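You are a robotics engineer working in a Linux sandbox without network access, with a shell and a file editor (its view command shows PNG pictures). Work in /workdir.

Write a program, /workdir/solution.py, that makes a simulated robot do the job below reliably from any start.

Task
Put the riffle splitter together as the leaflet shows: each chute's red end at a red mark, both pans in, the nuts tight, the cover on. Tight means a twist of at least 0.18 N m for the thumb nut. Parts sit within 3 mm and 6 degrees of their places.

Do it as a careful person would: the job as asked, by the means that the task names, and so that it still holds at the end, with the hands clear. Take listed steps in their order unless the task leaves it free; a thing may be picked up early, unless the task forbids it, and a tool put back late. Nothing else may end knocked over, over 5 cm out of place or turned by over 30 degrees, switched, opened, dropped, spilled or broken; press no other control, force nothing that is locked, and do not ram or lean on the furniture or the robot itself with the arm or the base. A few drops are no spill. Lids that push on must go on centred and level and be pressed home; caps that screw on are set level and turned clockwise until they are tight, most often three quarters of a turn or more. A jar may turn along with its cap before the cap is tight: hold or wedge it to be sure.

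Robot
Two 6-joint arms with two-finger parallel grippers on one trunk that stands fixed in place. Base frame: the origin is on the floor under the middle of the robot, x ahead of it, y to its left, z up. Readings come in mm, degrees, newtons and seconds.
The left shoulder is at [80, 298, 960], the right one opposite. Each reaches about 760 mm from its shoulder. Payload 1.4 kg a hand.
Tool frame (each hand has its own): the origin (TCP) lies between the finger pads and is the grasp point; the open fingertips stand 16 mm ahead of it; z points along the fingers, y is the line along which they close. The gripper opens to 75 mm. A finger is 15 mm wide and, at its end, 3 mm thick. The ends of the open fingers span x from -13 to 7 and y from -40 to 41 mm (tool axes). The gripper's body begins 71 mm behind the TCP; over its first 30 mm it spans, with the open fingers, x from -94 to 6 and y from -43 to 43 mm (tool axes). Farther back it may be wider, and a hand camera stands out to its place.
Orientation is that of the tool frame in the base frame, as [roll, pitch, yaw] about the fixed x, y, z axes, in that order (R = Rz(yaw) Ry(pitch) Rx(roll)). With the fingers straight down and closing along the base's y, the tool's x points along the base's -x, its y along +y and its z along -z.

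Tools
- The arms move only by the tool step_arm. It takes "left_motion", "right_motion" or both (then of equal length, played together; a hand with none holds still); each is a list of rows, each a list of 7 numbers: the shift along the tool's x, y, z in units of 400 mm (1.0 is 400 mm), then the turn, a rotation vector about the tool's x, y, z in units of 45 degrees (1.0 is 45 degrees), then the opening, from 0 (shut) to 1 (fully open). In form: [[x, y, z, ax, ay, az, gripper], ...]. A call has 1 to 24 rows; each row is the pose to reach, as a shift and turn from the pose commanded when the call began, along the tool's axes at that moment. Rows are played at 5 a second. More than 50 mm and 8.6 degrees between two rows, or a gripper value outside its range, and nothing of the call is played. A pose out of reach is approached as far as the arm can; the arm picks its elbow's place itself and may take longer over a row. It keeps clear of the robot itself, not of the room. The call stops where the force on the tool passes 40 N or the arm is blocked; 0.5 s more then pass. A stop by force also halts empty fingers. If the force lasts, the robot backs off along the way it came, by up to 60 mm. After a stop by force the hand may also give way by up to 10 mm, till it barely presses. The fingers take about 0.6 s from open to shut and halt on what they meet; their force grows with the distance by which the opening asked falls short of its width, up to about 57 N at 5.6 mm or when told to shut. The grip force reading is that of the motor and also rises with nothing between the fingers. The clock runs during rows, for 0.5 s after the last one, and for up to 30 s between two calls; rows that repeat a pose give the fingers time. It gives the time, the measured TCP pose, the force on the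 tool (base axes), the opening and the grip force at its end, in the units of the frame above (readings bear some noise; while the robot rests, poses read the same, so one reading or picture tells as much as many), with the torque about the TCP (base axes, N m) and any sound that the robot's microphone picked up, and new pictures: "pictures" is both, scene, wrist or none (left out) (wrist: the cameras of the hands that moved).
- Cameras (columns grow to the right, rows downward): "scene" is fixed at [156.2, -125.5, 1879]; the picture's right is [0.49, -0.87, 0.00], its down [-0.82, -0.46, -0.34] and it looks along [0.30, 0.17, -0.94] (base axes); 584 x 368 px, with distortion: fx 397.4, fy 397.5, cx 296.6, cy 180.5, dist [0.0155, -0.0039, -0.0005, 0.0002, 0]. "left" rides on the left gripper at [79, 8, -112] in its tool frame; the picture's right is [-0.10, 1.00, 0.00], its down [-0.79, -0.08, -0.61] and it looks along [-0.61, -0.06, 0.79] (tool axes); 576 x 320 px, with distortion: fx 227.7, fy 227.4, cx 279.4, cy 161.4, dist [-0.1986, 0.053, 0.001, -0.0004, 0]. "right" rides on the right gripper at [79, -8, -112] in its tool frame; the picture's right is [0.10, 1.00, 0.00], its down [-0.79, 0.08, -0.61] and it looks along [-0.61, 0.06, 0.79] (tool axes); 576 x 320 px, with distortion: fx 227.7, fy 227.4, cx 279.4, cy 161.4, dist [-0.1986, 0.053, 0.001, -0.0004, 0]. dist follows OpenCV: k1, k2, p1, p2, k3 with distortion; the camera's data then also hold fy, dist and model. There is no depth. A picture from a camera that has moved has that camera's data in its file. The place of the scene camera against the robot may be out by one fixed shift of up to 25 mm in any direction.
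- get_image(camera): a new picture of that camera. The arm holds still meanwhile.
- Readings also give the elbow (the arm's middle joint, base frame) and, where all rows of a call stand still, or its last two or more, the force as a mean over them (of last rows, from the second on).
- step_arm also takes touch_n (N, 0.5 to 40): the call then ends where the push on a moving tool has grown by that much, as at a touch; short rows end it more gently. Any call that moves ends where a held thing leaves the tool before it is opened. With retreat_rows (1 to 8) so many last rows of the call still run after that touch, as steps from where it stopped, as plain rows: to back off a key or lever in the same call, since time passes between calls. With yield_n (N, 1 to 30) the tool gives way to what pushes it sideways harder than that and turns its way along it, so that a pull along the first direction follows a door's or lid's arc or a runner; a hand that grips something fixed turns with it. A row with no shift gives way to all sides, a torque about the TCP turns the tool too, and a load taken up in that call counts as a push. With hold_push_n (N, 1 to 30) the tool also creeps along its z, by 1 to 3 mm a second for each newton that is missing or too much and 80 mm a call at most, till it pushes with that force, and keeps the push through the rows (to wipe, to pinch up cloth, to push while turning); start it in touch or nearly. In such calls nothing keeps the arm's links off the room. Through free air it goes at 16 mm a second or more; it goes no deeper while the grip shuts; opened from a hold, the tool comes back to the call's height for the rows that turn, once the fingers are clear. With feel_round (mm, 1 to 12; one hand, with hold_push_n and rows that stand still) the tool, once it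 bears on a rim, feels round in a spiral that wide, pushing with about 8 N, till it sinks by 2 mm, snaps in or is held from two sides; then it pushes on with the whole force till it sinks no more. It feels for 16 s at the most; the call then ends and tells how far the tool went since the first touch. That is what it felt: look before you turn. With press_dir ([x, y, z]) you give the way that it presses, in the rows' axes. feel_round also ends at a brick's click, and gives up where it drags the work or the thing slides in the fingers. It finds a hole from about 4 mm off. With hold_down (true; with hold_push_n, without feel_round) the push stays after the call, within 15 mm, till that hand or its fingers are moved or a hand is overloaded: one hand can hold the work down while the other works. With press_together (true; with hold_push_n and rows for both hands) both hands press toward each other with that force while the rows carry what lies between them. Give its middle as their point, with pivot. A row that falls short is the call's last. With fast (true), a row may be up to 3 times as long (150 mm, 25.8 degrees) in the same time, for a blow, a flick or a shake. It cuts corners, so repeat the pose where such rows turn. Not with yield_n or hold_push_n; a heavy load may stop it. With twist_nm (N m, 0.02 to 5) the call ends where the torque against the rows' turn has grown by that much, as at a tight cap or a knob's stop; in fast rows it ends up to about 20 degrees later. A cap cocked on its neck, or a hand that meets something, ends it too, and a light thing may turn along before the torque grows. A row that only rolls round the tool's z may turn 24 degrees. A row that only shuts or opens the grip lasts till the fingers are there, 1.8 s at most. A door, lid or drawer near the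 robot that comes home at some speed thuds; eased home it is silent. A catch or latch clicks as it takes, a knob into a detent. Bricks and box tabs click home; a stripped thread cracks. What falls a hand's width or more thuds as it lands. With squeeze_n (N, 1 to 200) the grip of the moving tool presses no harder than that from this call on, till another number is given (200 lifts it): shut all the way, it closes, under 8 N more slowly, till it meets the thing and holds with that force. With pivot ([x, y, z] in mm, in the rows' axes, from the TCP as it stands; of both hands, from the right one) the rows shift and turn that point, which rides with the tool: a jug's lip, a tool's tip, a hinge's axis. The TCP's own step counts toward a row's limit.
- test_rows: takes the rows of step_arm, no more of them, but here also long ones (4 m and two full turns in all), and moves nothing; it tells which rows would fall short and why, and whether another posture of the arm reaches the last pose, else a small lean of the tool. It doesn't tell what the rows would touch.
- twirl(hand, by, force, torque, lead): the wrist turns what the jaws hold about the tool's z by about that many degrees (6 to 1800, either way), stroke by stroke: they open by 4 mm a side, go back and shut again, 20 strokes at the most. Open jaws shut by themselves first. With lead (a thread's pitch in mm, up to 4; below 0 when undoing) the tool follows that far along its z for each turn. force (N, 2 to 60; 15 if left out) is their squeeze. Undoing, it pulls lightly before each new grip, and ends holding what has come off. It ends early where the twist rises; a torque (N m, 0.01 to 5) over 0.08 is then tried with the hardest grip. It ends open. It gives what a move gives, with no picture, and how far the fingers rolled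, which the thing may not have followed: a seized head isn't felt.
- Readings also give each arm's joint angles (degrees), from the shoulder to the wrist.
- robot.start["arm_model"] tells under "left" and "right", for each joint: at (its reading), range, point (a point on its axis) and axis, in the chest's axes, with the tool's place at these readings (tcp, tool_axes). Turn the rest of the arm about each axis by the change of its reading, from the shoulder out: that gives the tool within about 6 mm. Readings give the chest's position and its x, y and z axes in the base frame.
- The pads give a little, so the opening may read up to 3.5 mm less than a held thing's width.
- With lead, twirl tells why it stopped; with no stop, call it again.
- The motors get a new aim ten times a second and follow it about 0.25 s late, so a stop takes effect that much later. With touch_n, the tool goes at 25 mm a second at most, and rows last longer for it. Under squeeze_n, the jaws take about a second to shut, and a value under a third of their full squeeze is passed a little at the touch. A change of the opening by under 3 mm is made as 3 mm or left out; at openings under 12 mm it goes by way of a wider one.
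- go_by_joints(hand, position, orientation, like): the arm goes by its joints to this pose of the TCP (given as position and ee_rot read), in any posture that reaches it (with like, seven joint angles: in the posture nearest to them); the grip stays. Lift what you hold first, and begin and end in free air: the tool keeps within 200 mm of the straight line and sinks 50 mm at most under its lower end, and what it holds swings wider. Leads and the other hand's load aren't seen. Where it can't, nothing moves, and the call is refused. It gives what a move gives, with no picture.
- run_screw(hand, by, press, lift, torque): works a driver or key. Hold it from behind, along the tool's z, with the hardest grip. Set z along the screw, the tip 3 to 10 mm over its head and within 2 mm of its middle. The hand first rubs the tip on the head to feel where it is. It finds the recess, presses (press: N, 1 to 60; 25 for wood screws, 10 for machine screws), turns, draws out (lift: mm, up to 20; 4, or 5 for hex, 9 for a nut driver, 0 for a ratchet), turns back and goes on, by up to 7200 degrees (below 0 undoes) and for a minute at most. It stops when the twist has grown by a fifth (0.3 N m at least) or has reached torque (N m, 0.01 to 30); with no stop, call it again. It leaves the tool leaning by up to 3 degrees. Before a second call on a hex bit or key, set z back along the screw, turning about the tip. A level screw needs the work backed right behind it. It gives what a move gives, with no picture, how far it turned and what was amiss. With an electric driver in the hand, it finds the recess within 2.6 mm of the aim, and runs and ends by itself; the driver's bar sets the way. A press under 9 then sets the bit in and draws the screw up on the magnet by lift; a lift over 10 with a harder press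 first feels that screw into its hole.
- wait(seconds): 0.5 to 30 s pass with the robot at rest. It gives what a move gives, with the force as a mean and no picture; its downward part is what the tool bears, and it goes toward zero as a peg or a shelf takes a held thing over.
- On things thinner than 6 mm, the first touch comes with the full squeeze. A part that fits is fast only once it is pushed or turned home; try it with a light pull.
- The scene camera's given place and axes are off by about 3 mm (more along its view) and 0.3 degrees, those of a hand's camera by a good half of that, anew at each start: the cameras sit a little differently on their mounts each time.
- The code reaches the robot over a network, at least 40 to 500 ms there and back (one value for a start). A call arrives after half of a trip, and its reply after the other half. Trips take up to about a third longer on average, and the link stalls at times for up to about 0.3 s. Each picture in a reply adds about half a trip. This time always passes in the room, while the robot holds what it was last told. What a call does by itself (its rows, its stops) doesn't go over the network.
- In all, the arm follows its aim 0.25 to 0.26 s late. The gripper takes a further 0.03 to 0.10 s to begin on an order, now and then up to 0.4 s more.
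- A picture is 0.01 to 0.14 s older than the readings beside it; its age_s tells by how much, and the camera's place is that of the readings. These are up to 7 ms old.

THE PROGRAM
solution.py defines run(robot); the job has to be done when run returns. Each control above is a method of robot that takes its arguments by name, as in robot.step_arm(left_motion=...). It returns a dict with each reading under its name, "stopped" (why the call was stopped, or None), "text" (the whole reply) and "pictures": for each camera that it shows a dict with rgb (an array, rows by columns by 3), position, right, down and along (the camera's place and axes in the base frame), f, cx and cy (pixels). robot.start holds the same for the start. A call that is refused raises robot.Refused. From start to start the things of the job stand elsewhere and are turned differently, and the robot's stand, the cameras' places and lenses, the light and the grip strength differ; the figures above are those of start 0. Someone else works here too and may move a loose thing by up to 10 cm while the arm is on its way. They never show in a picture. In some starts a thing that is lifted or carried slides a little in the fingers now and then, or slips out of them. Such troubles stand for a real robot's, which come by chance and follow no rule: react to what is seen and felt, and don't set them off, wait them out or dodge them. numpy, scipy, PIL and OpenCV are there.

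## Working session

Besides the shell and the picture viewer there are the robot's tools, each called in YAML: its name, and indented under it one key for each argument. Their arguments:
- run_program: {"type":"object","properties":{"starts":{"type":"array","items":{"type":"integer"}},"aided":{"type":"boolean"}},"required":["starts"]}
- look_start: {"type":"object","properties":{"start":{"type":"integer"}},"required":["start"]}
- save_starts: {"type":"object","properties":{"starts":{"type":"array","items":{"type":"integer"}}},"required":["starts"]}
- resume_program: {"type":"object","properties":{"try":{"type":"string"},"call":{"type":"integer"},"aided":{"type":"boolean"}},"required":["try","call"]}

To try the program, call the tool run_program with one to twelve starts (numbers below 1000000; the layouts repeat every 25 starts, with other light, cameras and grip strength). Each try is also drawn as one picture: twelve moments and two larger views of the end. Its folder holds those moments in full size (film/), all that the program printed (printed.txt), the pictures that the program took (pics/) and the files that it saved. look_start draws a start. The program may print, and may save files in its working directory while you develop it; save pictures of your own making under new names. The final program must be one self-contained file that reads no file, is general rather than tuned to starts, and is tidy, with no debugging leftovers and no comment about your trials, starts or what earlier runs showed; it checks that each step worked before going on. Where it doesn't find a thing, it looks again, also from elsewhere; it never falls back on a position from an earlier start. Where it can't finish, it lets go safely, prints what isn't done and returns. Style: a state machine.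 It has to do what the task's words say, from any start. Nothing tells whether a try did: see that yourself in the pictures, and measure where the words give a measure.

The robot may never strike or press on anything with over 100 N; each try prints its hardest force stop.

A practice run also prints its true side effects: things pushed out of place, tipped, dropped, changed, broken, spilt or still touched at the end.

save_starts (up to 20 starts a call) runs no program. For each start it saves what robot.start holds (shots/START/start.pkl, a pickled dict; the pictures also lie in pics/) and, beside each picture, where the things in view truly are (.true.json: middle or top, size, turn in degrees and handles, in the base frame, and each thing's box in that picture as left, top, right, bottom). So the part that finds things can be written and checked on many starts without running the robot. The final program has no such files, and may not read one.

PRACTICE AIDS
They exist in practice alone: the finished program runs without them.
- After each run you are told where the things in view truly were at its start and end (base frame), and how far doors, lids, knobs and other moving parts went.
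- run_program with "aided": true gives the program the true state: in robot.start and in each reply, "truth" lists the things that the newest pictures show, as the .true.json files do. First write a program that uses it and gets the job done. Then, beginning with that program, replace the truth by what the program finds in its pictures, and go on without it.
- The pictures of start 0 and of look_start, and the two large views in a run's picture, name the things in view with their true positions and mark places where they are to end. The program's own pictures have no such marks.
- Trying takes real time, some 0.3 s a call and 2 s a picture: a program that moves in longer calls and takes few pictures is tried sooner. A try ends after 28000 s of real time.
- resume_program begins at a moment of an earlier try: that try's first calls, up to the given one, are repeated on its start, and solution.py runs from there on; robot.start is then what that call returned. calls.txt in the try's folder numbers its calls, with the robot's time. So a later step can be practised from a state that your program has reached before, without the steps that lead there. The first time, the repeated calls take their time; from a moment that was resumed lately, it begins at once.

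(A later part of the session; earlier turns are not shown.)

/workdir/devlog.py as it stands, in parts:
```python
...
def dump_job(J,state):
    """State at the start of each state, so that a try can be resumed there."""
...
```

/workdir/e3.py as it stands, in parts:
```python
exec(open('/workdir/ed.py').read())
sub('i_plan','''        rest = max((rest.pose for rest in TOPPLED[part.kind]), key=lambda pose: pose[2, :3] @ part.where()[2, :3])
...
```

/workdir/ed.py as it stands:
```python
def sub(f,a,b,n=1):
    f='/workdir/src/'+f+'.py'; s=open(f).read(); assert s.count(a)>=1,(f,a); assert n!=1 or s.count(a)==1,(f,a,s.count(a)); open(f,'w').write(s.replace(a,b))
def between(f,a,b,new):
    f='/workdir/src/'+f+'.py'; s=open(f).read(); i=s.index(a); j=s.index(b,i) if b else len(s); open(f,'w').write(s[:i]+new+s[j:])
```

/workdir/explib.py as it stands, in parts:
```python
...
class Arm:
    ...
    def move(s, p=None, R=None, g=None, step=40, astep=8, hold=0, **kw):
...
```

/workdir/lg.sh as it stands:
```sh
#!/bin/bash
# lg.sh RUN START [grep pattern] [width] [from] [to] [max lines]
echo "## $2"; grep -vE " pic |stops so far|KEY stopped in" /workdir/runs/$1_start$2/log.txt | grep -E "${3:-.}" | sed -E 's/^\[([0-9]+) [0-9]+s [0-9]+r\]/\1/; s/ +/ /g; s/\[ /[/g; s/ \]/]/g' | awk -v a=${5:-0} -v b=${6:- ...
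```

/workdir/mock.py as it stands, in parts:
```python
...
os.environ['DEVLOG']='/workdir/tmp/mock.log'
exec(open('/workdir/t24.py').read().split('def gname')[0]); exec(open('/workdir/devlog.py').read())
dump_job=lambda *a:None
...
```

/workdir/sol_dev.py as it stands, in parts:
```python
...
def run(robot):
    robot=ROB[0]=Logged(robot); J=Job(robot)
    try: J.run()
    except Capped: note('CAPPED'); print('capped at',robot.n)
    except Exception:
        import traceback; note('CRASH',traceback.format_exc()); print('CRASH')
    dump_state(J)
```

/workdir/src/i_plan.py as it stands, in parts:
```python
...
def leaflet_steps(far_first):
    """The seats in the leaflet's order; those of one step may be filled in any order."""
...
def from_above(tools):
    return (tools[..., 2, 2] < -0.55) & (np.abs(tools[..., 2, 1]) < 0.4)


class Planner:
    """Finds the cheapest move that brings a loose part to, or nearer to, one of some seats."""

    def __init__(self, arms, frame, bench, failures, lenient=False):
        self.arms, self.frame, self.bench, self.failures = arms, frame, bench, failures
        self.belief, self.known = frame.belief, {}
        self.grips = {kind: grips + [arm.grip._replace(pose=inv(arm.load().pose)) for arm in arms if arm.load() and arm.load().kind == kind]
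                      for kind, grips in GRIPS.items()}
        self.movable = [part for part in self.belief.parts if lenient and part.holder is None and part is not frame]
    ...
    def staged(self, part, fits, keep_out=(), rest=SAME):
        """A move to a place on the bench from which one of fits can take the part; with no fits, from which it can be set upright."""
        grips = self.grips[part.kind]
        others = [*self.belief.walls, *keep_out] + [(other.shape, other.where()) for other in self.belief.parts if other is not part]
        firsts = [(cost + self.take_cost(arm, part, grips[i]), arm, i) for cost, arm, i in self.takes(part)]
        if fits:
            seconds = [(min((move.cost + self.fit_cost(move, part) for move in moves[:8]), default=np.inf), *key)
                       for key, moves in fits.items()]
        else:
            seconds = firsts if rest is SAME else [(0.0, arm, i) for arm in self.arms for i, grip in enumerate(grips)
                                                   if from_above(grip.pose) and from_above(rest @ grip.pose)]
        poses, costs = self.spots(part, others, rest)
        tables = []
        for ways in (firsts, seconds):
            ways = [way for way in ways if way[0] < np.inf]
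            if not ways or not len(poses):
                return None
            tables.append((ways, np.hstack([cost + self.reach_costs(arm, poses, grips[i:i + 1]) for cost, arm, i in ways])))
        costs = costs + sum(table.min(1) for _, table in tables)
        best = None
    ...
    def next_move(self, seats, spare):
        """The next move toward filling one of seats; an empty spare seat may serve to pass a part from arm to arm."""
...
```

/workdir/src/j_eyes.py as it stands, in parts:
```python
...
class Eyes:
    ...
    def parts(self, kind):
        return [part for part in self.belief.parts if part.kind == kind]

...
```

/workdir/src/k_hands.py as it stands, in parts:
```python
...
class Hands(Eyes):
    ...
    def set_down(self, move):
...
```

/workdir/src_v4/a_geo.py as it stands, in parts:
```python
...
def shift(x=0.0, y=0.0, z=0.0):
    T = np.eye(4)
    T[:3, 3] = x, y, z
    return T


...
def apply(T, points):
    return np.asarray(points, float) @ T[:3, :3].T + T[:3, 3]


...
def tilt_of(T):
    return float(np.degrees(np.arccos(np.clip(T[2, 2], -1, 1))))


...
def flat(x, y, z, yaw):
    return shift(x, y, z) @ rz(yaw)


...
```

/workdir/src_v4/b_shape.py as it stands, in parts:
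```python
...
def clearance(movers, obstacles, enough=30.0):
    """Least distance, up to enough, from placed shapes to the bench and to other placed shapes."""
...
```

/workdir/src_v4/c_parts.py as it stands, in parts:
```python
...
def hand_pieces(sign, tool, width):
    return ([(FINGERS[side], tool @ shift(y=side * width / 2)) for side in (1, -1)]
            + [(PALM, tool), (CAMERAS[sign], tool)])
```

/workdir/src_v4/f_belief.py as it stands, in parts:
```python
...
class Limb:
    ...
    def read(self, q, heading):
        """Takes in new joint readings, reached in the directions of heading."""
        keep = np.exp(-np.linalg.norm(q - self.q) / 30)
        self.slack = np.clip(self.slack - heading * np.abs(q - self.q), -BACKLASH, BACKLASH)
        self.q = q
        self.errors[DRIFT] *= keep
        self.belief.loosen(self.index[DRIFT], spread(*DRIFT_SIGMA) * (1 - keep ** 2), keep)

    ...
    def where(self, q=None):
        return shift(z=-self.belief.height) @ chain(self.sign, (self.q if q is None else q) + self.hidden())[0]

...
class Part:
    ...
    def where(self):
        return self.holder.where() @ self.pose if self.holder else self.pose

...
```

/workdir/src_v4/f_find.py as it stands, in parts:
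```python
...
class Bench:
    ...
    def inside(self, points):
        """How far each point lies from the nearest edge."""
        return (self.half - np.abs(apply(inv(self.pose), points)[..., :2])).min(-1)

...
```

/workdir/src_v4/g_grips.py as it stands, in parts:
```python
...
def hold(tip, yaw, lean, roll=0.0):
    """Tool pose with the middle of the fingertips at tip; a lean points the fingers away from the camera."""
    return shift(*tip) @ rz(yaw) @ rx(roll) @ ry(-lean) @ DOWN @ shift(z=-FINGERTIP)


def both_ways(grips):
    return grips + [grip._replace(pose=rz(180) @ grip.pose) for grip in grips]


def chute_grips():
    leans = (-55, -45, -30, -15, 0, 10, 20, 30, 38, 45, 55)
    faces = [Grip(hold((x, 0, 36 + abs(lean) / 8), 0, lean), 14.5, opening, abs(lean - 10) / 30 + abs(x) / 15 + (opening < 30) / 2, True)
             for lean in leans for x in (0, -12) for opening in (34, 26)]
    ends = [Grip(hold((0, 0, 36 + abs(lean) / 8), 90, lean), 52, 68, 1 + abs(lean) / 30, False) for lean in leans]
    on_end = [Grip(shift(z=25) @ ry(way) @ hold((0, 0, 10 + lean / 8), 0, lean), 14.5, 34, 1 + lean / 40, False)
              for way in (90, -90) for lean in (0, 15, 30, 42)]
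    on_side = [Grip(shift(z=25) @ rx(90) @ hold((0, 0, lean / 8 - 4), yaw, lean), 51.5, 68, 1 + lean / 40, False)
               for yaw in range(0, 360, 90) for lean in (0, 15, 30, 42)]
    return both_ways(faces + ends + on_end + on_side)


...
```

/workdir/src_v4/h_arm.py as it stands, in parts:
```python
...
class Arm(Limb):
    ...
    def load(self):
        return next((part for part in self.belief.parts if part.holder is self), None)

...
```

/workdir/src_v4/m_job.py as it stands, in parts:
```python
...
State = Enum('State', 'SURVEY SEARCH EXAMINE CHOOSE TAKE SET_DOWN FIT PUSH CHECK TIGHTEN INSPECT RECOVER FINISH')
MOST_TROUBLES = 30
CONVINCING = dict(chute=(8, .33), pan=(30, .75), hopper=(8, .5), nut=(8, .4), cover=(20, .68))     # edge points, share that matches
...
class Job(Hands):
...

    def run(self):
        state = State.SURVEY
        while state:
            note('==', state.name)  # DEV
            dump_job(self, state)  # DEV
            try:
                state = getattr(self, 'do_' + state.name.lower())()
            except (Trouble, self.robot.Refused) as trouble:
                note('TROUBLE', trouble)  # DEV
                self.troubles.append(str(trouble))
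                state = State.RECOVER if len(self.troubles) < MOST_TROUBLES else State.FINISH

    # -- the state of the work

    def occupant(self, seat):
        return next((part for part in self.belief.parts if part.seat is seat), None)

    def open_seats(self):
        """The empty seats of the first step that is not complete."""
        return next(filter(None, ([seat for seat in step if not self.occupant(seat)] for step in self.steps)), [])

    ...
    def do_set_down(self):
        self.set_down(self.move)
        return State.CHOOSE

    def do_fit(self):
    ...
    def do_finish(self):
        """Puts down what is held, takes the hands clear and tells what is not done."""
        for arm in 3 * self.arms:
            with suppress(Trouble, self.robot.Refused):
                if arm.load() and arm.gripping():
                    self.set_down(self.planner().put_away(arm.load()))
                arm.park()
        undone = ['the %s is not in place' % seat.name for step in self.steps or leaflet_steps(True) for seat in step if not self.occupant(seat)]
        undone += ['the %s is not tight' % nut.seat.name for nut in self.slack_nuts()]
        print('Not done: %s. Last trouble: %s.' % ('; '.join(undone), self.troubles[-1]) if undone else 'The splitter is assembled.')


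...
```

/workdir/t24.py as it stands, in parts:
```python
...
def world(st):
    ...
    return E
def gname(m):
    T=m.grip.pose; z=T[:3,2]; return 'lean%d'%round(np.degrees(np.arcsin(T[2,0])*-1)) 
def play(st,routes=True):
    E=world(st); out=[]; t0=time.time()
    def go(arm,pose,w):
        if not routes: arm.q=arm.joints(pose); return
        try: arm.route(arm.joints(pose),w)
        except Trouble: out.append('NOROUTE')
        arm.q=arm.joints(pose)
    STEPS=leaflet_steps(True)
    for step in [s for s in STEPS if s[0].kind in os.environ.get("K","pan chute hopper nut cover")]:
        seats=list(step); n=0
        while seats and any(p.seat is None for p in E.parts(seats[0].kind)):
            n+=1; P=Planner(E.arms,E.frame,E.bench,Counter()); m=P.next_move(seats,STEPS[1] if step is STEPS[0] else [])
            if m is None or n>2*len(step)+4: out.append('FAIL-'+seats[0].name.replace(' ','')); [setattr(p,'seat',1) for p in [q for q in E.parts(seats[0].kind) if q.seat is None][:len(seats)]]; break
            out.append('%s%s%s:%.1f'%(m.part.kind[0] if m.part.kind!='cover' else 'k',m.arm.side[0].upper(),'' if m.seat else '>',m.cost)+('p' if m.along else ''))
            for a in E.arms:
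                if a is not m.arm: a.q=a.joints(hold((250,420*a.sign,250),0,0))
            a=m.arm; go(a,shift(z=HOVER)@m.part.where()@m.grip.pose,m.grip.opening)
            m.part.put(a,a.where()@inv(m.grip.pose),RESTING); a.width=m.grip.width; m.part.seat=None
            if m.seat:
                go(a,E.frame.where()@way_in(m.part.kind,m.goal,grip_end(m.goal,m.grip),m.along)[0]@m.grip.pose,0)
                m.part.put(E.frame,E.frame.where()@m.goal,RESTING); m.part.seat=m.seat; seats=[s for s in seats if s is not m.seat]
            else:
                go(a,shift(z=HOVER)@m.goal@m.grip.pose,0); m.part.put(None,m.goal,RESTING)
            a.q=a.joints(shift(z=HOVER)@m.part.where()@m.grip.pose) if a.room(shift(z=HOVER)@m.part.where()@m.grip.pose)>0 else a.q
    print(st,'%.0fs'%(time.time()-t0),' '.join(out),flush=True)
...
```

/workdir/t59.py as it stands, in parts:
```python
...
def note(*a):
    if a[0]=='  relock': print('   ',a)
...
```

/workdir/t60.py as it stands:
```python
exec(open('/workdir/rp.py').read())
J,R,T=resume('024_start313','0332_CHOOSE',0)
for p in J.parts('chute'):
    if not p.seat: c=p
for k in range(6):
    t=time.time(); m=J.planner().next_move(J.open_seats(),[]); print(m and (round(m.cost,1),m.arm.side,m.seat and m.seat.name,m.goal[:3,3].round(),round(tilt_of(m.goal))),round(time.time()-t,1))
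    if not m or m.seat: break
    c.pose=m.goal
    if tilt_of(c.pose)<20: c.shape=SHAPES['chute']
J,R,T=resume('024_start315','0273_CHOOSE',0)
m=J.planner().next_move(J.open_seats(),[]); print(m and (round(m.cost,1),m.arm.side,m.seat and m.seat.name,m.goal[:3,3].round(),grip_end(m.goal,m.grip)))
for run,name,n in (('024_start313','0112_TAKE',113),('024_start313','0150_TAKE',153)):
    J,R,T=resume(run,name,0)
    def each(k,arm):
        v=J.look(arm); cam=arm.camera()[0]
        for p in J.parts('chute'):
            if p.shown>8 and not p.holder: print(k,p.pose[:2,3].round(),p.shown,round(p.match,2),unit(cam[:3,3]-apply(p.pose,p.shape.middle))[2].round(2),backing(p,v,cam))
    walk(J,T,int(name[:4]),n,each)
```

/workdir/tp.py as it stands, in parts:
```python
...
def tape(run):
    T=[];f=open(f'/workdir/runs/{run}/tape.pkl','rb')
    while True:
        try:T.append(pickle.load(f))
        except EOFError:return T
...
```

```bash
cd /workdir; grep -n "def clearance" -A22 src/b_shape.py; cat > t62.py <<'EOF'
exec(open('/workdir/dev.py').read())
def rooms(T,op):
    p=hand_pieces(1,T,op); return round(clearance(p[:2],[],30),1),round(clearance(p[2:],[],30),1)
side=[shift(z=7.3)@rx(k)@shift(z=-25) for k in (90,-90)]
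for lean in (-42,-45,-48,-51,-54):
  for y in (-2,0,2):
    for z in (40,43):
        g=hold((0,y,z),90,lean); s=[r for r in side if from_above(r@g)]
        print(lean,y,z,'up',rooms(g,68),'side',[(rooms(r@g,68),apply(r@g,(0,0,16))[2].round(1)) for r in s])
print('on end')
for i,g in enumerate(GRIPS['chute']):
    for r in TOPPLED['chute'][1:]:
        if from_above(g.pose) and from_above(r.pose@g.pose): print(i,round(np.degrees(np.arcsin(-g.pose[2,0]))),apply(g.pose,(0,0,16)).round(),'up',rooms(g.pose,g.opening),'end',rooms(r.pose@g.pose,g.opening),'red up' if apply(r.pose,(22,0,47))[2]>25 else 'red down')
EOF
python t62.py
```

```text
138:def clearance(movers, obstacles, enough=30.0):
139-    """Least distance, up to enough, from placed shapes to the bench and to other placed shapes."""
140-    for a, A in movers:
141-        enough = min(enough, (a.skin @ A[2, :3]).min() + A[2, 3])
142-        middle = apply(A, a.middle)
143-        for b, B in obstacles:
144-            inside = (middle - B[:3, 3]) @ B[:3, :3]
145-            if np.linalg.norm(inside - inside.clip(b.low, b.high)) > a.radius + enough:
146-                continue
147-            local = inv(B) @ A
148-            for points, solid in ((apply(local, a.skin), b), (apply(inv(local), b.skin), a)):
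149-                points = points[((points > solid.low - enough) & (points < solid.high + enough)).all(1)]
150-                if len(points):
151-                    enough = min(enough, solid.distance(points).min())
152-            if enough < -3:
153-                return enough
154-    return enough
155-
-42 -2 40 up (30, np.float64(26.4)) side [((np.float64(0.5), np.float64(6.2)), np.float64(5.3))]
-42 -2 43 up (30, np.float64(29.4)) side [((np.float64(0.5), np.float64(6.2)), np.float64(5.3))]
-42 0 40 up (30, np.float64(26.4)) side [((np.float64(2.5), np.float64(8.2)), np.float64(7.3))]
-42 0 43 up (30, np.float64(29.4)) side [((np.float64(2.5), np.float64(8.2)), np.float64(7.3))]
-42 2 40 up (30, np.float64(26.4)) side [((np.float64(4.5), np.float64(10.2)), np.float64(9.3))]
-42 2 43 up (30, np.float64(29.4)) side [((np.float64(4.5), np.float64(10.2)), np.float64(9.3))]
-45 -2 40 up (np.float64(25.9), np.float64(20.2)) side [((np.float64(0.7), np.float64(14.5)), np.float64(5.3))]
-45 -2 43 up (np.float64(28.9), np.float64(23.2)) side [((np.float64(0.7), np.float64(14.5)), np.float64(5.3))]
-45 0 40 up (np.float64(25.9), np.float64(20.2)) side [((np.float64(2.7), np.float64(16.5)), np.float64(7.3))]
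-45 0 43 up (np.float64(28.9), np.float64(23.2)) side [((np.float64(2.7), np.float64(16.5)), np.float64(7.3))]
-45 2 40 up (np.float64(25.9), np.float64(20.2)) side [((np.float64(4.7), np.float64(18.5)), np.float64(9.3))]
-45 2 43 up (np.float64(28.9), np.float64(23.2)) side [((np.float64(4.7), np.float64(18.5)), np.float64(9.3))]
-48 -2 40 up (np.float64(19.7), np.float64(14.1)) side [((np.float64(1.0), np.float64(22.7)), np.float64(5.3))]
-48 -2 43 up (np.float64(22.7), np.float64(17.1)) side [((np.float64(1.0), np.float64(22.7)), np.float64(5.3))]
-48 0 40 up (np.float64(19.7), np.float64(14.1)) side [((np.float64(3.0), np.float64(24.7)), np.float64(7.3))]
-48 0 43 up (np.float64(22.7), np.float64(17.1)) side [((np.float64(3.0), np.float64(24.7)), np.float64(7.3))]
-48 2 40 up (np.float64(19.7), np.float64(14.1)) side [((np.float64(5.0), np.float64(26.7)), np.float64(9.3))]
-48 2 43 up (np.float64(22.7), np.float64(17.1)) side [((np.float64(5.0), np.float64(26.7)), np.float64(9.3))]
-51 -2 40 up (np.float64(13.5), np.float64(8.0)) side [((np.float64(1.2), 30), np.float64(5.3))]
-51 -2 43 up (np.float64(16.5), np.float64(11.0)) side [((np.float64(1.2), 30), np.float64(5.3))]
-51 0 40 up (np.float64(13.5), np.float64(8.0)) side [((np.float64(3.2), 30), np.float64(7.3))]
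-51 0 43 up (np.float64(16.5), np.float64(11.0)) side [((np.float64(3.2), 30), np.float64(7.3))]
-51 2 40 up (np.float64(13.5), np.float64(8.0)) side [((np.float64(5.2), 30), np.float64(9.3))]
-51 2 43 up (np.float64(16.5), np.float64(11.0)) side [((np.float64(5.2), 30), np.float64(9.3))]
-54 -2 40 up (np.float64(7.4), np.float64(2.1)) side [((np.float64(1.5), 30), np.float64(5.3))]
-54 -2 43 up (np.float64(10.4), np.float64(5.1)) side [((np.float64(1.5), 30), np.float64(5.3))]
-54 0 40 up (np.float64(7.4), np.float64(2.1)) side [((np.float64(3.5), 30), np.float64(7.3))]
-54 0 43 up (np.float64(10.4), np.float64(5.1)) side [((np.float64(3.5), 30), np.float64(7.3))]
-54 2 40 up (np.float64(7.4), np.float64(2.1)) side [((np.float64(5.5), 30), np.float64(9.3))]
-54 2 43 up (np.float64(10.4), np.float64(5.1)) side [((np.float64(5.5), 30), np.float64(9.3))]
on end
0 -55 [ 0.  0. 43.] up (np.float64(8.3), np.float64(3.0)) end (np.float64(22.2), 30) red up
1 -55 [ 0.  0. 43.] up (np.float64(8.3), np.float64(3.0)) end (np.float64(22.2), 30) red up
2 -55 [-12.   0.  43.] up (np.float64(8.3), np.float64(3.0)) end (np.float64(10.2), 30) red up
3 -55 [-12.   0.  43.] up (np.float64(8.3), np.float64(3.0)) end (np.float64(10.2), 30) red up
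4 -45 [ 0.  0. 42.] up (np.float64(27.5), np.float64(21.8)) end (np.float64(21.3), 30) red up
5 -45 [ 0.  0. 42.] up (np.float64(27.5), np.float64(21.8)) end (np.float64(21.3), 30) red up
6 -45 [-12.   0.  42.] up (np.float64(27.5), np.float64(21.8)) end (np.float64(9.3), np.float64(23.1)) red up
7 -45 [-12.   0.  42.] up (np.float64(27.5), np.float64(21.8)) end (np.float64(9.3), np.float64(23.1)) red up
32 38 [ 0.  0. 41.] up (30, 30) end (np.float64(-2.5), np.float64(-8.0)) red down
33 38 [ 0.  0. 41.] up (30, 30) end (np.float64(-2.5), np.float64(-8.0)) red down
34 38 [-12.   0.  41.] up (30, 30) end (np.float64(9.5), np.float64(4.0)) red down
35 38 [-12.   0.  41.] up (30, 30) end (np.float64(9.5), np.float64(4.0)) red down
36 45 [ 0.  0. 42.] up (30, 30) end (np.float64(11.9), np.float64(6.2)) red down
37 45 [ 0.  0. 42.] up (30, 30) end (np.float64(11.9), np.float64(6.2)) red down
38 45 [-12.   0.  42.] up (30, 30) end (np.float64(23.9), np.float64(18.2)) red down
39 45 [-12.   0.  42.] up (30, 30) end (np.float64(23.9), np.float64(18.2)) red down
40 55 [ 0.  0. 43.] up (30, np.float64(24.5)) end (np.float64(21.4), np.float64(26.9)) red down
41 55 [ 0.  0. 43.] up (30, np.float64(24.5)) end (np.float64(21.4), np.float64(26.9)) red down
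42 55 [-12.   0.  43.] up (30, np.float64(24.5)) end (30, 30) red down
43 55 [-12.   0.  43.] up (30, np.float64(24.5)) end (30, 30) red down
58 -48 [15.  0. 25.] up (np.float64(4.7), np.float64(-0.9)) end (30, 30) red up
79 -55 [ 0.  0. 43.] up (np.float64(8.3), np.float64(3.0)) end (np.float64(22.3), 30) red down
80 -55 [ 0.  0. 43.] up (np.float64(8.3), np.float64(3.0)) end (np.float64(22.3), 30) red down
81 -55 [12. -0. 43.] up (np.float64(8.3), np.float64(3.0)) end (np.float64(10.3), 30) red down
82 -55 [12. -0. 43.] up (np.float64(8.3), np.float64(3.0)) end (np.float64(10.3), 30) red down
83 -45 [ 0.  0. 42.] up (np.float64(27.5), np.float64(21.8)) end (np.float64(21.4), 30) red down
84 -45 [ 0.  0. 42.] up (np.float64(27.5), np.float64(21.8)) end (np.float64(21.4), 30) red down
85 -45 [12. -0. 42.] up (np.float64(27.5), np.float64(21.8)) end (np.float64(9.4), np.float64(23.2)) red down
86 -45 [12. -0. 42.] up (np.float64(27.5), np.float64(21.8)) end (np.float64(9.4), np.float64(23.2)) red down
111 38 [ 0.  0. 41.] up (30, 30) end (np.float64(-2.6), np.float64(-8.1)) red up
112 38 [ 0.  0. 41.] up (30, 30) end (np.float64(-2.6), np.float64(-8.1)) red up
113 38 [12. -0. 41.] up (30, 30) end (np.float64(9.4), np.float64(3.9)) red up
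114 38 [12. -0. 41.] up (30, 30) end (np.float64(9.4), np.float64(3.9)) red up
115 45 [ 0.  0. 42.] up (30, 30) end (np.float64(11.8), np.float64(6.1)) red up
116 45 [ 0.  0. 42.] up (30, 30) end (np.float64(11.8), np.float64(6.1)) red up
117 45 [12. -0. 42.] up (30, 30) end (np.float64(23.8), np.float64(18.1)) red up
118 45 [12. -0. 42.] up (30, 30) end (np.float64(23.8), np.float64(18.1)) red up
119 55 [ 0.  0. 43.] up (30, np.float64(24.5)) end (np.float64(21.3), np.float64(26.8)) red up
120 55 [ 0.  0. 43.] up (30, np.float64(24.5)) end (np.float64(21.3), np.float64(26.8)) red up
121 55 [12. -0. 43.] up (30, np.float64(24.5)) end (30, 30) red up
122 55 [12. -0. 43.] up (30, np.float64(24.5)) end (30, 30) red up
137 -48 [-15.   0.  25.] up (np.float64(4.7), np.float64(-0.9)) end (30, 30) red down
```

```bash
cd /workdir; cat > e4.py <<'EOF'
exec(open('/workdir/ed.py').read())
sub('g_grips',"leans = (-55, -45, -30,","leans = (-45, -30,")
sub('g_grips',"for way in (90, -90) for lean in (0, 15, 30, 42)]","for way in (90, -90) for lean in (0, 15, 30)]")
sub('g_grips',"""               for yaw in range(0, 360, 90) for lean in (0, 15, 30, 42)]
    return both_ways(faces + ends + on_end + on_side)""","""               for yaw in range(0, 360, 90) for lean in (0, 15, 30)]
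    side_to_upright = [Grip(hold((0, 2, 42), 90, lean), 52, 68, 1.5, False) for lean in (-46, -50)]
    return both_ways(faces + ends + on_end + on_side + side_to_upright)""")
between('m_job','    def run(self):','    # -- the state of the work','''    def run(self):
        state = State.SURVEY
        for _ in range(MOST_STEPS):
            if state is State.FINISH or len(self.troubles) >= MOST_TROUBLES:
                break
            note('==', state.name)  # DEV
            dump_job(self, state)  # DEV
            try:
                state = getattr(self, 'do_' + state.name.lower())()
            except (Trouble, self.robot.Refused) as trouble:
                note('TROUBLE', trouble)  # DEV
                self.troubles.append(str(trouble))
                state = State.RECOVER
        note('== FINISH')  # DEV
        self.do_finish()

''')
sub('m_job',"MOST_TROUBLES = 30","MOST_STEPS, MOST_TROUBLES = 450, 30")
sub('m_job',"""        print('Not done: %s. Last trouble: %s.' % ('; '.join(undone), self.troubles[-1]) if undone else 'The splitter is assembled.')""",
"""        reason = self.troubles[-1] if self.troubles else 'too many steps'
        print('Not done: %s. Last trouble: %s.' % ('; '.join(undone), reason) if undone else 'The splitter is assembled.')""")
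sub('m_job','''        self.set_down(self.move)
        return State.CHOOSE
''','''        self.failures[self.move.part, self.move.arm, id(self.move.grip)] += 0.5
        self.set_down(self.move)
        return State.CHOOSE
''')
EOF
python e4.py; python t60.py 2>&1 | head -5; for s in 303 309 311 312 313 315 316 317 318 319 320 321; do echo -n "$(grep -c '\] == ' runs/024_start$s/log.txt) "; done; cat > t63.py <<'EOF'
# planner: toppled chutes at random places, the other chutes as at the start or gone
exec(open('/workdir/t24.py').read().split('def gname')[0])
rng=np.random.default_rng(int(sys.argv[1]))
for trial in range(int(sys.argv[2])):
    st=int(rng.integers(25)); E=world(st); STEPS=leaflet_steps(True)
    for p,s in zip(E.parts('pan'),STEPS[0]+STEPS[1]): p.put(E.frame,E.frame.where()@s.poses[0],RESTING); p.seat=s
    ch=E.parts('chute'); c=ch[rng.integers(10)]; xy=c.pose[:2,3]+rng.normal(0,25,2)
    if rng.random()<.3: xy=E.frame.pose[:2,3]+rng.choice([(-135,0),(0,175),(0,-175),(-135,100)])+rng.normal(0,10,2)
    for o in ch:
        if o is not c: E.belief.parts.remove(o)
    k=rng.integers(4); r=[TOPPLED['chute'][0].pose,TOPPLED['chute'][0].pose@FLIP,TOPPLED['chute'][1].pose,TOPPLED['chute'][2].pose][k]
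    c.pose=flat(*xy,0,rng.uniform(0,360))@r; c.shape=SHAPES['toppled']; out=[]; t=time.time()
    if clearance([(c.shape,shift(z=2)@c.pose)],[(o.shape,o.where()) for o in E.belief.parts if o is not c],5)<0 or E.bench.inside(np.r_[xy,0])<10: continue
    seat=STEPS[2+rng.integers(2)][rng.integers(5)]
    for n in range(6):
        m=Planner(E.arms,E.frame,E.bench,Counter()).next_move([seat],[])
        if not m: out.append('FAIL'); break
        out.append('%s%s:%.1f'%(m.arm.side[0],'S' if m.seat else '>%d'%tilt_of(m.goal),m.cost))
        if m.seat: break
        c.pose=m.goal
        if tilt_of(c.pose)<20: c.shape=SHAPES['chute']
    print(st,k,(xy-E.frame.pose[:2,3]).round(),seat.name,out,round(time.time()-t),flush=True)
EOF
(timeout 500 python t63.py 1 22 > tmp/o1.txt & timeout 500 python t63.py 2 22 > tmp/o2.txt; wait); cat tmp/o1.txt tmp/o2.txt
```

```text
(np.float64(7.6), 'left', None, array([424., 183.,   7.]), 90) 6.9
(np.float64(5.3), 'left', None, array([425., 173.,   0.]), 0) 0.4
(np.float64(0.8), 'left', 'chute 6', array([ 0., -9., 62.]), 0) 0.0
(np.float64(2.7), 'right', 'hopper', array([  0.,   0., 113.]), -1)
[112 0s 8r] pic 1 each fr:76/0.67 ch:73/0.59 pa:5/1.00 ch:28/1.00 pa:32/0.75 ch:55/1.00
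84 89 93 83 104 154 93 80 77 86 95 90 11 0 [  9. 364.] chute 3 ['l>90:6.4', 'l>0:4.9', 'lS:0.7'] 7
20 1 [-36. 360.] chute 4 ['l>0:5.0', 'lS:0.7'] 0
11 1 [ -8. 172.] chute 3 ['FAIL'] 0
12 1 [-133.  160.] chute 8 ['l>0:4.5', 'rS:0.2'] 0
4 3 [-125.  300.] chute 7 ['l>0:4.6', 'rS:0.7'] 0
19 1 [ -6. 225.] chute 7 ['l>90:6.2', 'l>0:4.5', 'lS:0.3'] 6
21 2 [-27. 282.] chute 8 ['l>0:5.4', 'rS:0.7'] 0
1 3 [-95. 259.] chute 3 ['l>0:4.1', 'rS:0.3'] 0
4 0 [-53. 386.] chute 4 ['l>90:6.5', 'l>0:5.1', 'lS:0.9'] 6
22 3 [-127.  104.] chute 7 ['l>0:4.7', 'rS:0.7'] 0
15 3 [-33. 198.] chute 6 ['l>0:5.4', 'rS:0.7'] 0
14 3 [-31. 300.] chute 2 ['l>0:5.0', 'lS:0.5'] 0
16 0 [-142.  199.] chute 10 ['l>90:6.2', 'l>0:5.1', 'lS:0.9'] 5
11 2 [-122.  436.] chute 5 ['l>0:4.6', 'rS:0.4'] 0
0 1 [ -7. 290.] chute 7 ['l>0:4.9', 'lS:0.7'] 1
12 0 [-49. 449.] chute 10 ['l>90:6.7', 'l>0:4.7', 'rS:0.0'] 7
13 3 [-142.    1.] chute 8 ['l>0:6.4', 'rS:0.7'] 0
3 1 [-70. 395.] chute 9 ['l>0:5.9', 'rS:0.0'] 0
17 0 [-82. 291.] chute 5 ['l>90:6.4', 'l>0:4.8', 'lS:0.7'] 7
7 1 [-136.  402.] chute 7 ['l>0:10.3', 'rS:0.0'] 0
17 1 [-42. 268.] chute 2 ['l>90:6.2', 'l>0:4.4', 'lS:0.3'] 5
12 0 [-120.  333.] chute 8 ['l>90:6.5', 'l>0:5.0', 'rS:0.2'] 7
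20 2 [ 11. 172.] chute 4 ['FAIL'] 0
5 2 [-82. 309.] chute 4 ['l>0:5.1', 'lS:0.7'] 0
15 2 [-127.  102.] chute 10 ['l>90:4.3', 'l>0:4.1', 'rS:0.3'] 1
7 1 [-150.  108.] chute 6 ['r>0:4.6', 'rS:0.3'] 0
21 2 [-132.  263.] chute 5 ['l>90:4.3', 'l>0:4.3', 'lS:0.7'] 2
12 0 [ 45. 213.] chute 8 ['l>90:6.6', 'l>0:4.8', 'rS:0.2'] 3
13 0 [-174.  220.] chute 9 ['l>0:5.7', 'rS:0.4'] 0
8 0 [-21. 281.] chute 4 ['l>90:6.2', 'l>0:4.7', 'lS:0.7'] 7
4 1 [-129.  -11.] chute 7 ['l>0:5.9', 'rS:1.1'] 1
15 2 [ 29. 302.] chute 5 ['l>0:5.1', 'rS:0.6'] 0
13 0 [-31. 474.] chute 5 ['l>90:6.7', 'l>0:4.9', 'lS:0.7'] 8
23 2 [-144.  102.] chute 4 ['r>0:4.9', 'lS:0.9'] 2
7 0 [-114.  313.] chute 2 ['r>0:5.2', 'lS:0.7'] 1
24 0 [-77. 381.] chute 5 ['l>0:5.1', 'lS:0.7'] 0
24 0 [  1. 409.] chute 2 ['l>90:6.6', 'l>0:5.0', 'lS:0.7'] 5
2 0 [-117.  293.] chute 8 ['l>90:6.4', 'l>0:4.4', 'rS:0.0'] 6
24 2 [ 17. 239.] chute 6 ['l>0:5.2', 'lS:0.7'] 1
14 1 [ 95. 179.] chute 3 ['FAIL'] 0
15 3 [-77. 202.] chute 2 ['l>0:4.2', 'rS:0.6'] 1
11 3 [-144.   -8.] chute 5 ['r>0:4.7', 'rS:0.3'] 1
13 2 [-95. 348.] chute 7 ['l>0:5.5', 'rS:0.7'] 0
9 2 [-19. 382.] chute 7 ['l>0:5.2', 'rS:0.4'] 0
```

```bash
cd /workdir; cat > e5.py <<'EOF'
exec(open('/workdir/ed.py').read())
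sub('g_grips',"for way in (90, -90) for lean in (0, 15, 30)]","for way in (90, -90) for lean in (0, 15, 30, 44)]")
sub('g_grips',"for yaw in range(0, 360, 90) for lean in (0, 15, 30)]","for yaw in range(0, 360, 90) for lean in (0, 15, 30, 44)]")
sub('i_plan','''            seconds = firsts if rest is SAME else [(0.0, arm, i) for arm in self.arms for i, grip in enumerate(grips)
                                                   if from_above(grip.pose) and from_above(rest @ grip.pose)]
''','''            seconds = firsts if rest is SAME else [(0.0, arm, i) for arm in self.arms for i, grip in enumerate(grips)
                                                   if usable(grip, SAME) and usable(grip, rest)]
''')
sub('i_plan','''class Planner:''','''def usable(grip, rest):
    """Whether a grip comes from above, and keeps the hand off the bench, when its part rests there in this way."""
    return from_above(rest @ grip.pose) and clearance(hand_pieces(1, rest @ grip.pose, grip.opening)[2:], [], 5) > 4


class Planner:''')
EOF
python e5.py; sed -e 's/if rng.random()<.3: xy=.*/xy=E.frame.pose[:2,3]+(rng.uniform(-110,110),rng.choice((1,1,-1))*rng.uniform(172,200))/' t63.py > t64.py; (timeout 500 python t64.py 1 18 > tmp/o1.txt & timeout 500 python t64.py 2 18 > tmp/o2.txt; wait); cat tmp/o1.txt tmp/o2.txt
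```

```text
11 1 [ 99. 184.] chute 5 ['l>90:7.7', 'l>0:5.0', 'lS:0.9'] 2
3 1 [-65. 193.] chute 5 ['l>0:5.1', 'lS:0.9'] 1
2 1 [   9. -176.] chute 5 ['FAIL'] 1
7 3 [  25. -173.] chute 6 ['FAIL'] 0
16 2 [ 70. 194.] chute 10 ['FAIL'] 0
21 3 [ -4. 184.] chute 2 ['FAIL'] 0
12 2 [ 85. 179.] chute 4 ['l>90:6.7', 'l>0:4.5', 'rS:0.3'] 1
21 1 [-74. 181.] chute 2 ['l>0:5.3', 'lS:0.4'] 0
14 0 [-17. 190.] chute 7 ['l>90:7.5', 'l>0:4.8', 'lS:1.0'] 2
12 3 [ 29. 182.] chute 2 ['l>90:5.4', 'l>0:4.0', 'lS:0.3'] 2
20 2 [-90. 192.] chute 2 ['l>0:4.1', 'lS:0.3'] 1
13 1 [ -77. -191.] chute 7 ['l>0:6.5', 'lS:0.9'] 1Traceback (most recent call last):
  File "/workdir/t64.py", line 7, in <module>
    ch=E.parts('chute'); c=ch[rng.integers(10)]; xy=c.pose[:2,3]+rng.normal(0,25,2)
                           ~~^^^^^^^^^^^^^^^^^^
IndexError: list index out of range
Traceback (most recent call last):
  File "/workdir/t64.py", line 7, in <module>
    ch=E.parts('chute'); c=ch[rng.integers(10)]; xy=c.pose[:2,3]+rng.normal(0,25,2)
                           ~~^^^^^^^^^^^^^^^^^^
IndexError: list index out of range
```

```bash
cd /workdir; for d in runs/0{17,18,19,20,21,22,24}_start*; do [ -f $d/log.txt ] && grep -E -A3 "left the tool|has slipped" $d/log.txt | grep -E "LOST" | sed "s|^|${d#runs/} |" | cut -c1-100; done; grep -c "" /dev/null; for d in runs/024_start*; do grep -E "refit" $d/log.txt | wc -l; done | tr '\n' ' '
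```

```text
021_start101 [210 653s 1349r] LOST chute [402.79 -97.61 107.95]
021_start108 [294 720s 1601r] LOST chute [402.76 197.52  35.07]
021_start110 [353 994s 2121r] LOST chute [600.19 120.85  45.5 ]
022_start104 [96 345s 553r] LOST chute [516.1  396.54  85.85]
024_start313 [58 192s 341r] LOST chute [402.77 182.91  34.5 ]
024_start313 [222 703s 1196r] LOST chute [458.09 401.28  36.5 ]
024_start313 [233 735s 1237r] LOST chute [477.51 221.77  36.31]
024_start320 [59 194s 376r] LOST chute [449.14 354.79  35.11]
024_start321 [130 419s 791r] LOST chute [448.85 209.94  92.72]
0
6 2 15 3 3 5 2 5 5 2 8 2 
```

```bash
cd /workdir; for s in 303 309 311 312 316 317 318 319 320 321; do echo "$s $(grep -cE 'twist 18' runs/024_start$s/log.txt) light strokes"; grep -E "strokes|twist (0|45|60)|== (TIGHTEN|INSPECT)" runs/024_start$s/log.txt | sed -E 's/^\[([0-9]+) [0-9]+s [0-9]+r\]/\1/; s/ +/ /g; s/\[.*//' | grep -v "==" | tr '\n' '|' | sed 's/twist //g' | cut -c1-420; echo; done
```

```text
303 50 light strokes
338 strokes left 40 -10 -90|408 0 117.3 0.07 38.0 |411 45 117.3 0.14 24.2 |417 0 117.1 0.09 38.0 |420 45 117.1 0.61 24.5 |451 strokes right 25 110 10|503 0 119.4 0.1 38.0 |505 45 119.4 0.15 24.5 |513 0 118.9 0.06 37.5 |515 45 118.9 0.11 24.2 |539 0 117.3 0.07 38.2 |541 45 117.3 0.12 25.0 |548 0 116.8 0.06 38.2 |550 45 116.8 0.15 25.0 |558 0 116.8 0.07 37.5 |560 45 116.8 0.59 24.5 |

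309 52 light strokes
322 strokes left 25 -10 -120|423 0 117.2 0.09 38.5 |426 45 117.2 0.52 24.4 |452 strokes right 32 80 10|529 0 117.4 0.07 37.7 |531 45 117.4 0.48 24.2 |

311 53 light strokes
368 strokes left 25 -10 -120|461 0 117.5 0.09 38.4 |463 45 117.5 0.49 24.5 |484 strokes right 25 80 10|599 0 117.3 0.12 37.7 |602 45 117.3 0.56 24.1 |

312 50 light strokes
314 strokes left 32 -10 -120|406 0 118.6 0.09 37.6 |409 45 118.6 0.48 24.3 |429 strokes right 25 90 10|511 0 117.9 0.1 37.8 |513 45 117.9 0.65 24.3 |

316 53 light strokes
306 strokes left 25 -10 -90|380 0 117.9 0.07 38.5 |382 45 117.9 0.51 24.5 |400 strokes right 32 100 10|456 0 117.5 0.09 37.8 |458 45 117.5 0.44 24.1 |

317 45 light strokes
260 strokes left 25 -10 -100|339 0 117.5 0.09 38.1 |342 45 117.5 0.44 24.1 |377 strokes right 32 120 10|472 0 117.8 0.11 37.7 |474 45 117.8 0.57 24.8 |

318 42 light strokes
258 strokes left 25 -10 -120|349 0 118.6 0.04 38.0 |352 45 118.6 0.14 24.8 |370 0 117.4 0.08 38.4 |373 45 117.4 0.6 24.4 |397 strokes right 32 110 10|473 0 118.2 0.08 38.0 |475 45 118.2 0.32 24.1 |477 60 118.2 0.56 24.6 |

319 45 light strokes
314 strokes left 25 -10 -110|391 0 117.3 0.04 38.5 |393 45 117.3 0.41 24.4 |410 strokes right 32 110 10|490 0 118.2 0.07 38.1 |492 45 118.2 0.27 24.4 |494 60 118.2 0.69 24.4 |

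320 47 light strokes
314 strokes left 25 -10 -110|395 0 117.5 0.07 37.8 |397 45 117.5 0.56 24.4 |413 strokes right 32 100 10|469 0 117.8 0.1 37.8 |471 45 117.8 0.58 24.6 |

321 55 light strokes
310 strokes left 25 -10 -90|382 0 117.6 0.08 38.4 |384 45 117.6 0.53 24.3 |403 strokes right 40 90 10|484 0 119.0 0.07 38.2 |486 45 119.0 0.09 24.5 |499 0 118.3 0.05 37.6 |501 45 118.3 0.29 24.7 |503 60 118.3 0.35 24.2 |505 60 118.3 0.62 24.6 |
```

```bash
cd /workdir; cat runs/024_start*/log.txt | grep " KEY " | grep -v "stops so far\|stopped in" | sed -E 's/^\[[^]]*\] //' | sed -E 's/[0-9]+(\.[0-9]+)?/N/g' | cut -c1-110 | sort | uniq -c | sort -rn | head; for s in 303 309 311 312 316 317 318 319 320 321; do echo -n "$s: "; grep -E "  (on stud|far in|corner|front|rear|dip|pushed)" runs/024_start$s/log.txt | sed -E 's/^\[[^]]*\] +//' | awk '{print $1}' | sort | uniq -c | tr -s ' \n' ' '; echo; done
```

```text
     26 KEY right hand out of reach, approached as far as the arm can row N (row N: the arm would meet the other arm; 
      4 KEY left hand out of reach, approached as far as the arm can row N (row N: the arm would meet the other arm; s
      1 KEY heard thud
303:  1 corner 15 dip 1 far 4 front 6 on 6 pushed 3 rear 
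309:  1 corner 11 dip 1 far 3 front 3 on 6 pushed 2 rear 
311:  3 corner 18 dip 1 far 2 front 3 on 10 pushed 2 rear 
312:  1 corner 13 dip 1 far 2 front 3 on 6 pushed 2 rear 
316:  1 corner 10 dip 1 far 2 front 3 on 6 pushed 2 rear 
317:  2 corner 10 dip 1 far 2 front 3 on 6 pushed 2 rear 
318:  2 corner 11 dip 1 far 2 front 3 on 6 pushed 2 rear 
319:  1 corner 12 dip 1 far 3 front 4 on 6 pushed 2 rear 
320:  1 corner 13 dip 1 far 2 front 4 on 6 pushed 2 rear 
321:  1 corner 13 dip 1 far 2 front 3 on 6 pushed 2 rear 
```

View /workdir/runs/024_start311/film.png

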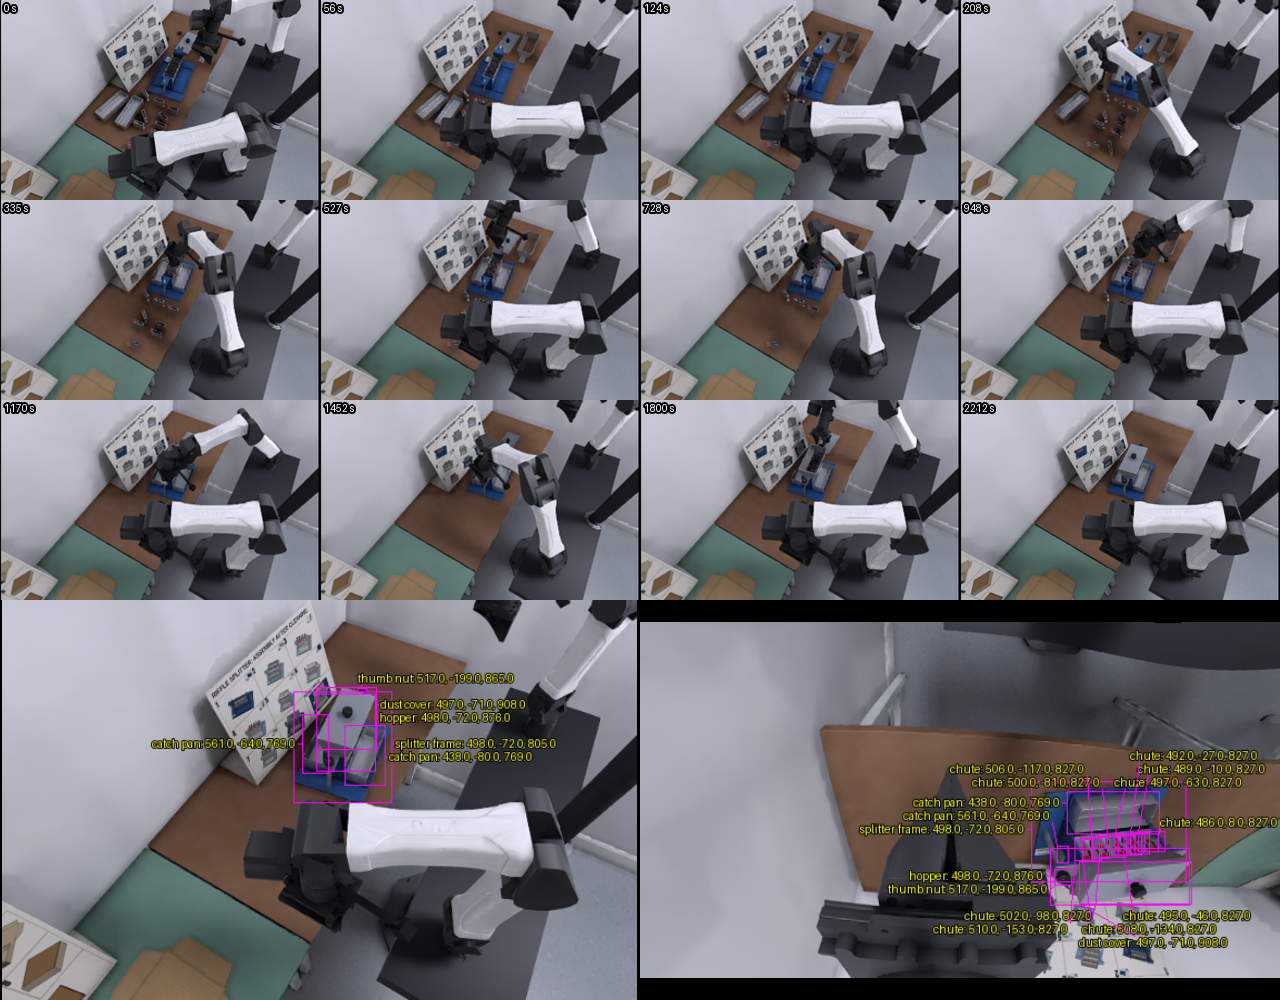

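```bash
cd /workdir; for x in "021 101 210" "021 110 353" "022 104 96" "024 321 130" "021 108 294"; do set -- $x; ./lg.sh $1 $2 "MOVE|TROUBLE|LOST|found|take|held" 130 $(($3-12)) $(($3+4)) 12; done; python - <<'EOF'
import pickle
for run,n in (('021_start101',209),('021_start110',352),('022_start104',95),('024_start321',129),('024_start313',57)):
    f=open(f'/workdir/runs/{run}/tape.pkl','rb'); T=[]
    try:
        while 1: T.append(pickle.load(f))
    except EOFError: pass
    for k in range(n-2,n+1): r=T[k]; print(run,k,r['clock'],r['left_position'],r['right_position'],(r['stopped'] or '')[:30])
EOF
```

```text
## 101
200 MOVE chute [386. -95. -0.] right to chute 10 cost 0.0 lean 10 along 0.0
207 take [-2. -0.4 -0.6 0.6 -0.4 -0.5] width 13.2 59 0.73
208 held [-3. 0.1 1. 0.1 0.8 -0.] 39 0.97
209 STOPPED stopped in row 8 (right hand): the held thing left the tool; the commanded pose is now the
209 TROUBLE the right arm stopped: stopped in row 8 (right hand): the held thing left the tool; the commanded pose is now the meas
210 LOST chute [402.79 -97.61 107.95]
## 110
347 MOVE chute [593. 123. -0.] left to [406. 104.] cost 5.7 lean 30 along 0.0
351 take [2.1 0.6 -0.6 -0.3 0.7 -0.4] width 51.6 67 0.51
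352 STOPPED stopped in row 6 (left hand): the held thing left the tool; the commanded pose is now the 
352 TROUBLE the left arm stopped: stopped in row 6 (left hand): the held thing left the tool; the commanded pose is now the measur
353 LOST chute [600.19 120.85 45.5]
354 found chute [594. 122. 0.] -145 0
354 MOVE chute [594. 122. 0.] left to [406. 104.] cost 5.7 lean 30 along 0.0
## 104
85 MOVE chute [549. 413. 0.] left to [517. 390.] cost 1.7 lean 10 along 0.0
93 take [-0. -0.1 -0.5 0.1 0.2 0.] width 13.2 71 0.65
94 held [-1.1 0.1 1. 0.1 0.9 0.1] 39 1.0
95 STOPPED stopped in row 16 (left hand): the held thing left the tool; the commanded pose is now the
95 TROUBLE the left arm stopped: stopped in row 16 (left hand): the held thing left the tool; the commanded pose is now the measur
96 LOST chute [516.1 396.54 85.85]
## 321
123 MOVE chute [464. 219. -0.] left to [391. 140.] cost 1.4 lean 10 along 0.0
127 take [1.4 0.7 1.4 -0.2 -0. 0.1] width 13.2 67 0.72
128 held [0.4 0.1 -1.3 0.1 0.3 0.] 40 0.8
129 STOPPED stopped in row 7 (left hand): the held thing left the tool; the commanded pose is now the 
129 TROUBLE the left arm stopped: stopped in row 7 (left hand): the held thing left the tool; the commanded pose is now the measur
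130 LOST chute [448.85 209.94 92.72]
131 found chute [461. 217. 0.] -152 0
134 MOVE chute [545. 200. -0.] left to [390. 105.] cost 3.6 lean 0 along 0.0
## 108
287 MOVE chute [401. 199. 0.] left to chute 2 cost 0.3 lean 20 along 0.0
292 take [-1.5 -0.2 -0.6 -0.3 -0.9 0.] width 13.3 61 0.57
293 STOPPED stopped in row 6 (left hand): the held thing left the tool; the commanded pose is now the 
293 TROUBLE the left arm stopped: stopped in row 6 (left hand): the held thing left the tool; the commanded pose is now the measur
294 LOST chute [402.76 197.52 35.07]
295 found chute [401. 195. -0.] -178 0
295 MOVE chute [486. 245. -0.] left to chute 4 cost 0.6 lean 20 along 0.0
021_start101 207 645.4 [229.3, 416.1, 1008.3] [372.5, -78.1, 793.5] 
021_start101 208 647.8 [229.2, 416.1, 1008.2] [372.3, -77.7, 828.4] 
021_start101 209 651.6 [229.5, 416.1, 1008.2] [391.0, -84.6, 901.3] stopped in row 8 (right hand):
021_start110 350 988.3 [589.1, 115.2, 795.9] [242.5, -419.4, 1007.0] 
021_start110 351 990.6 [589.6, 114.7, 795.4] [242.5, -419.4, 1007.0] 
021_start110 352 993.2 [596.3, 114.1, 843.2] [242.5, -419.5, 1007.0] stopped in row 6 (left hand): 
022_start104 93 336.9 [536.7, 411.8, 791.0] [254.1, -425.7, 1005.8] 
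022_start104 94 339.0 [536.2, 411.1, 828.3] [254.0, -425.7, 1005.8] 
022_start104 95 344.1 [507.4, 397.9, 875.3] [254.2, -425.3, 1005.4] stopped in row 16 (left hand):
024_start321 127 411.7 [440.1, 236.7, 791.6] [248.2, -414.6, 1002.9] 
024_start321 128 414.0 [438.8, 237.5, 827.7] [248.2, -414.6, 1002.9] 
024_start321 129 418.0 [427.0, 227.4, 885.6] [248.4, -414.4, 1002.8] stopped in row 7 (left hand): 
024_start313 55 187.4 [403.6, 180.4, 794.4] [251.3, -419.6, 1002.6] 
024_start313 56 188.9 [403.4, 180.7, 793.9] [251.3, -419.6, 1002.6] 
024_start313 57 191.7 [403.5, 180.5, 829.5] [251.4, -419.5, 1002.5] stopped in row 7 (left hand): 
```

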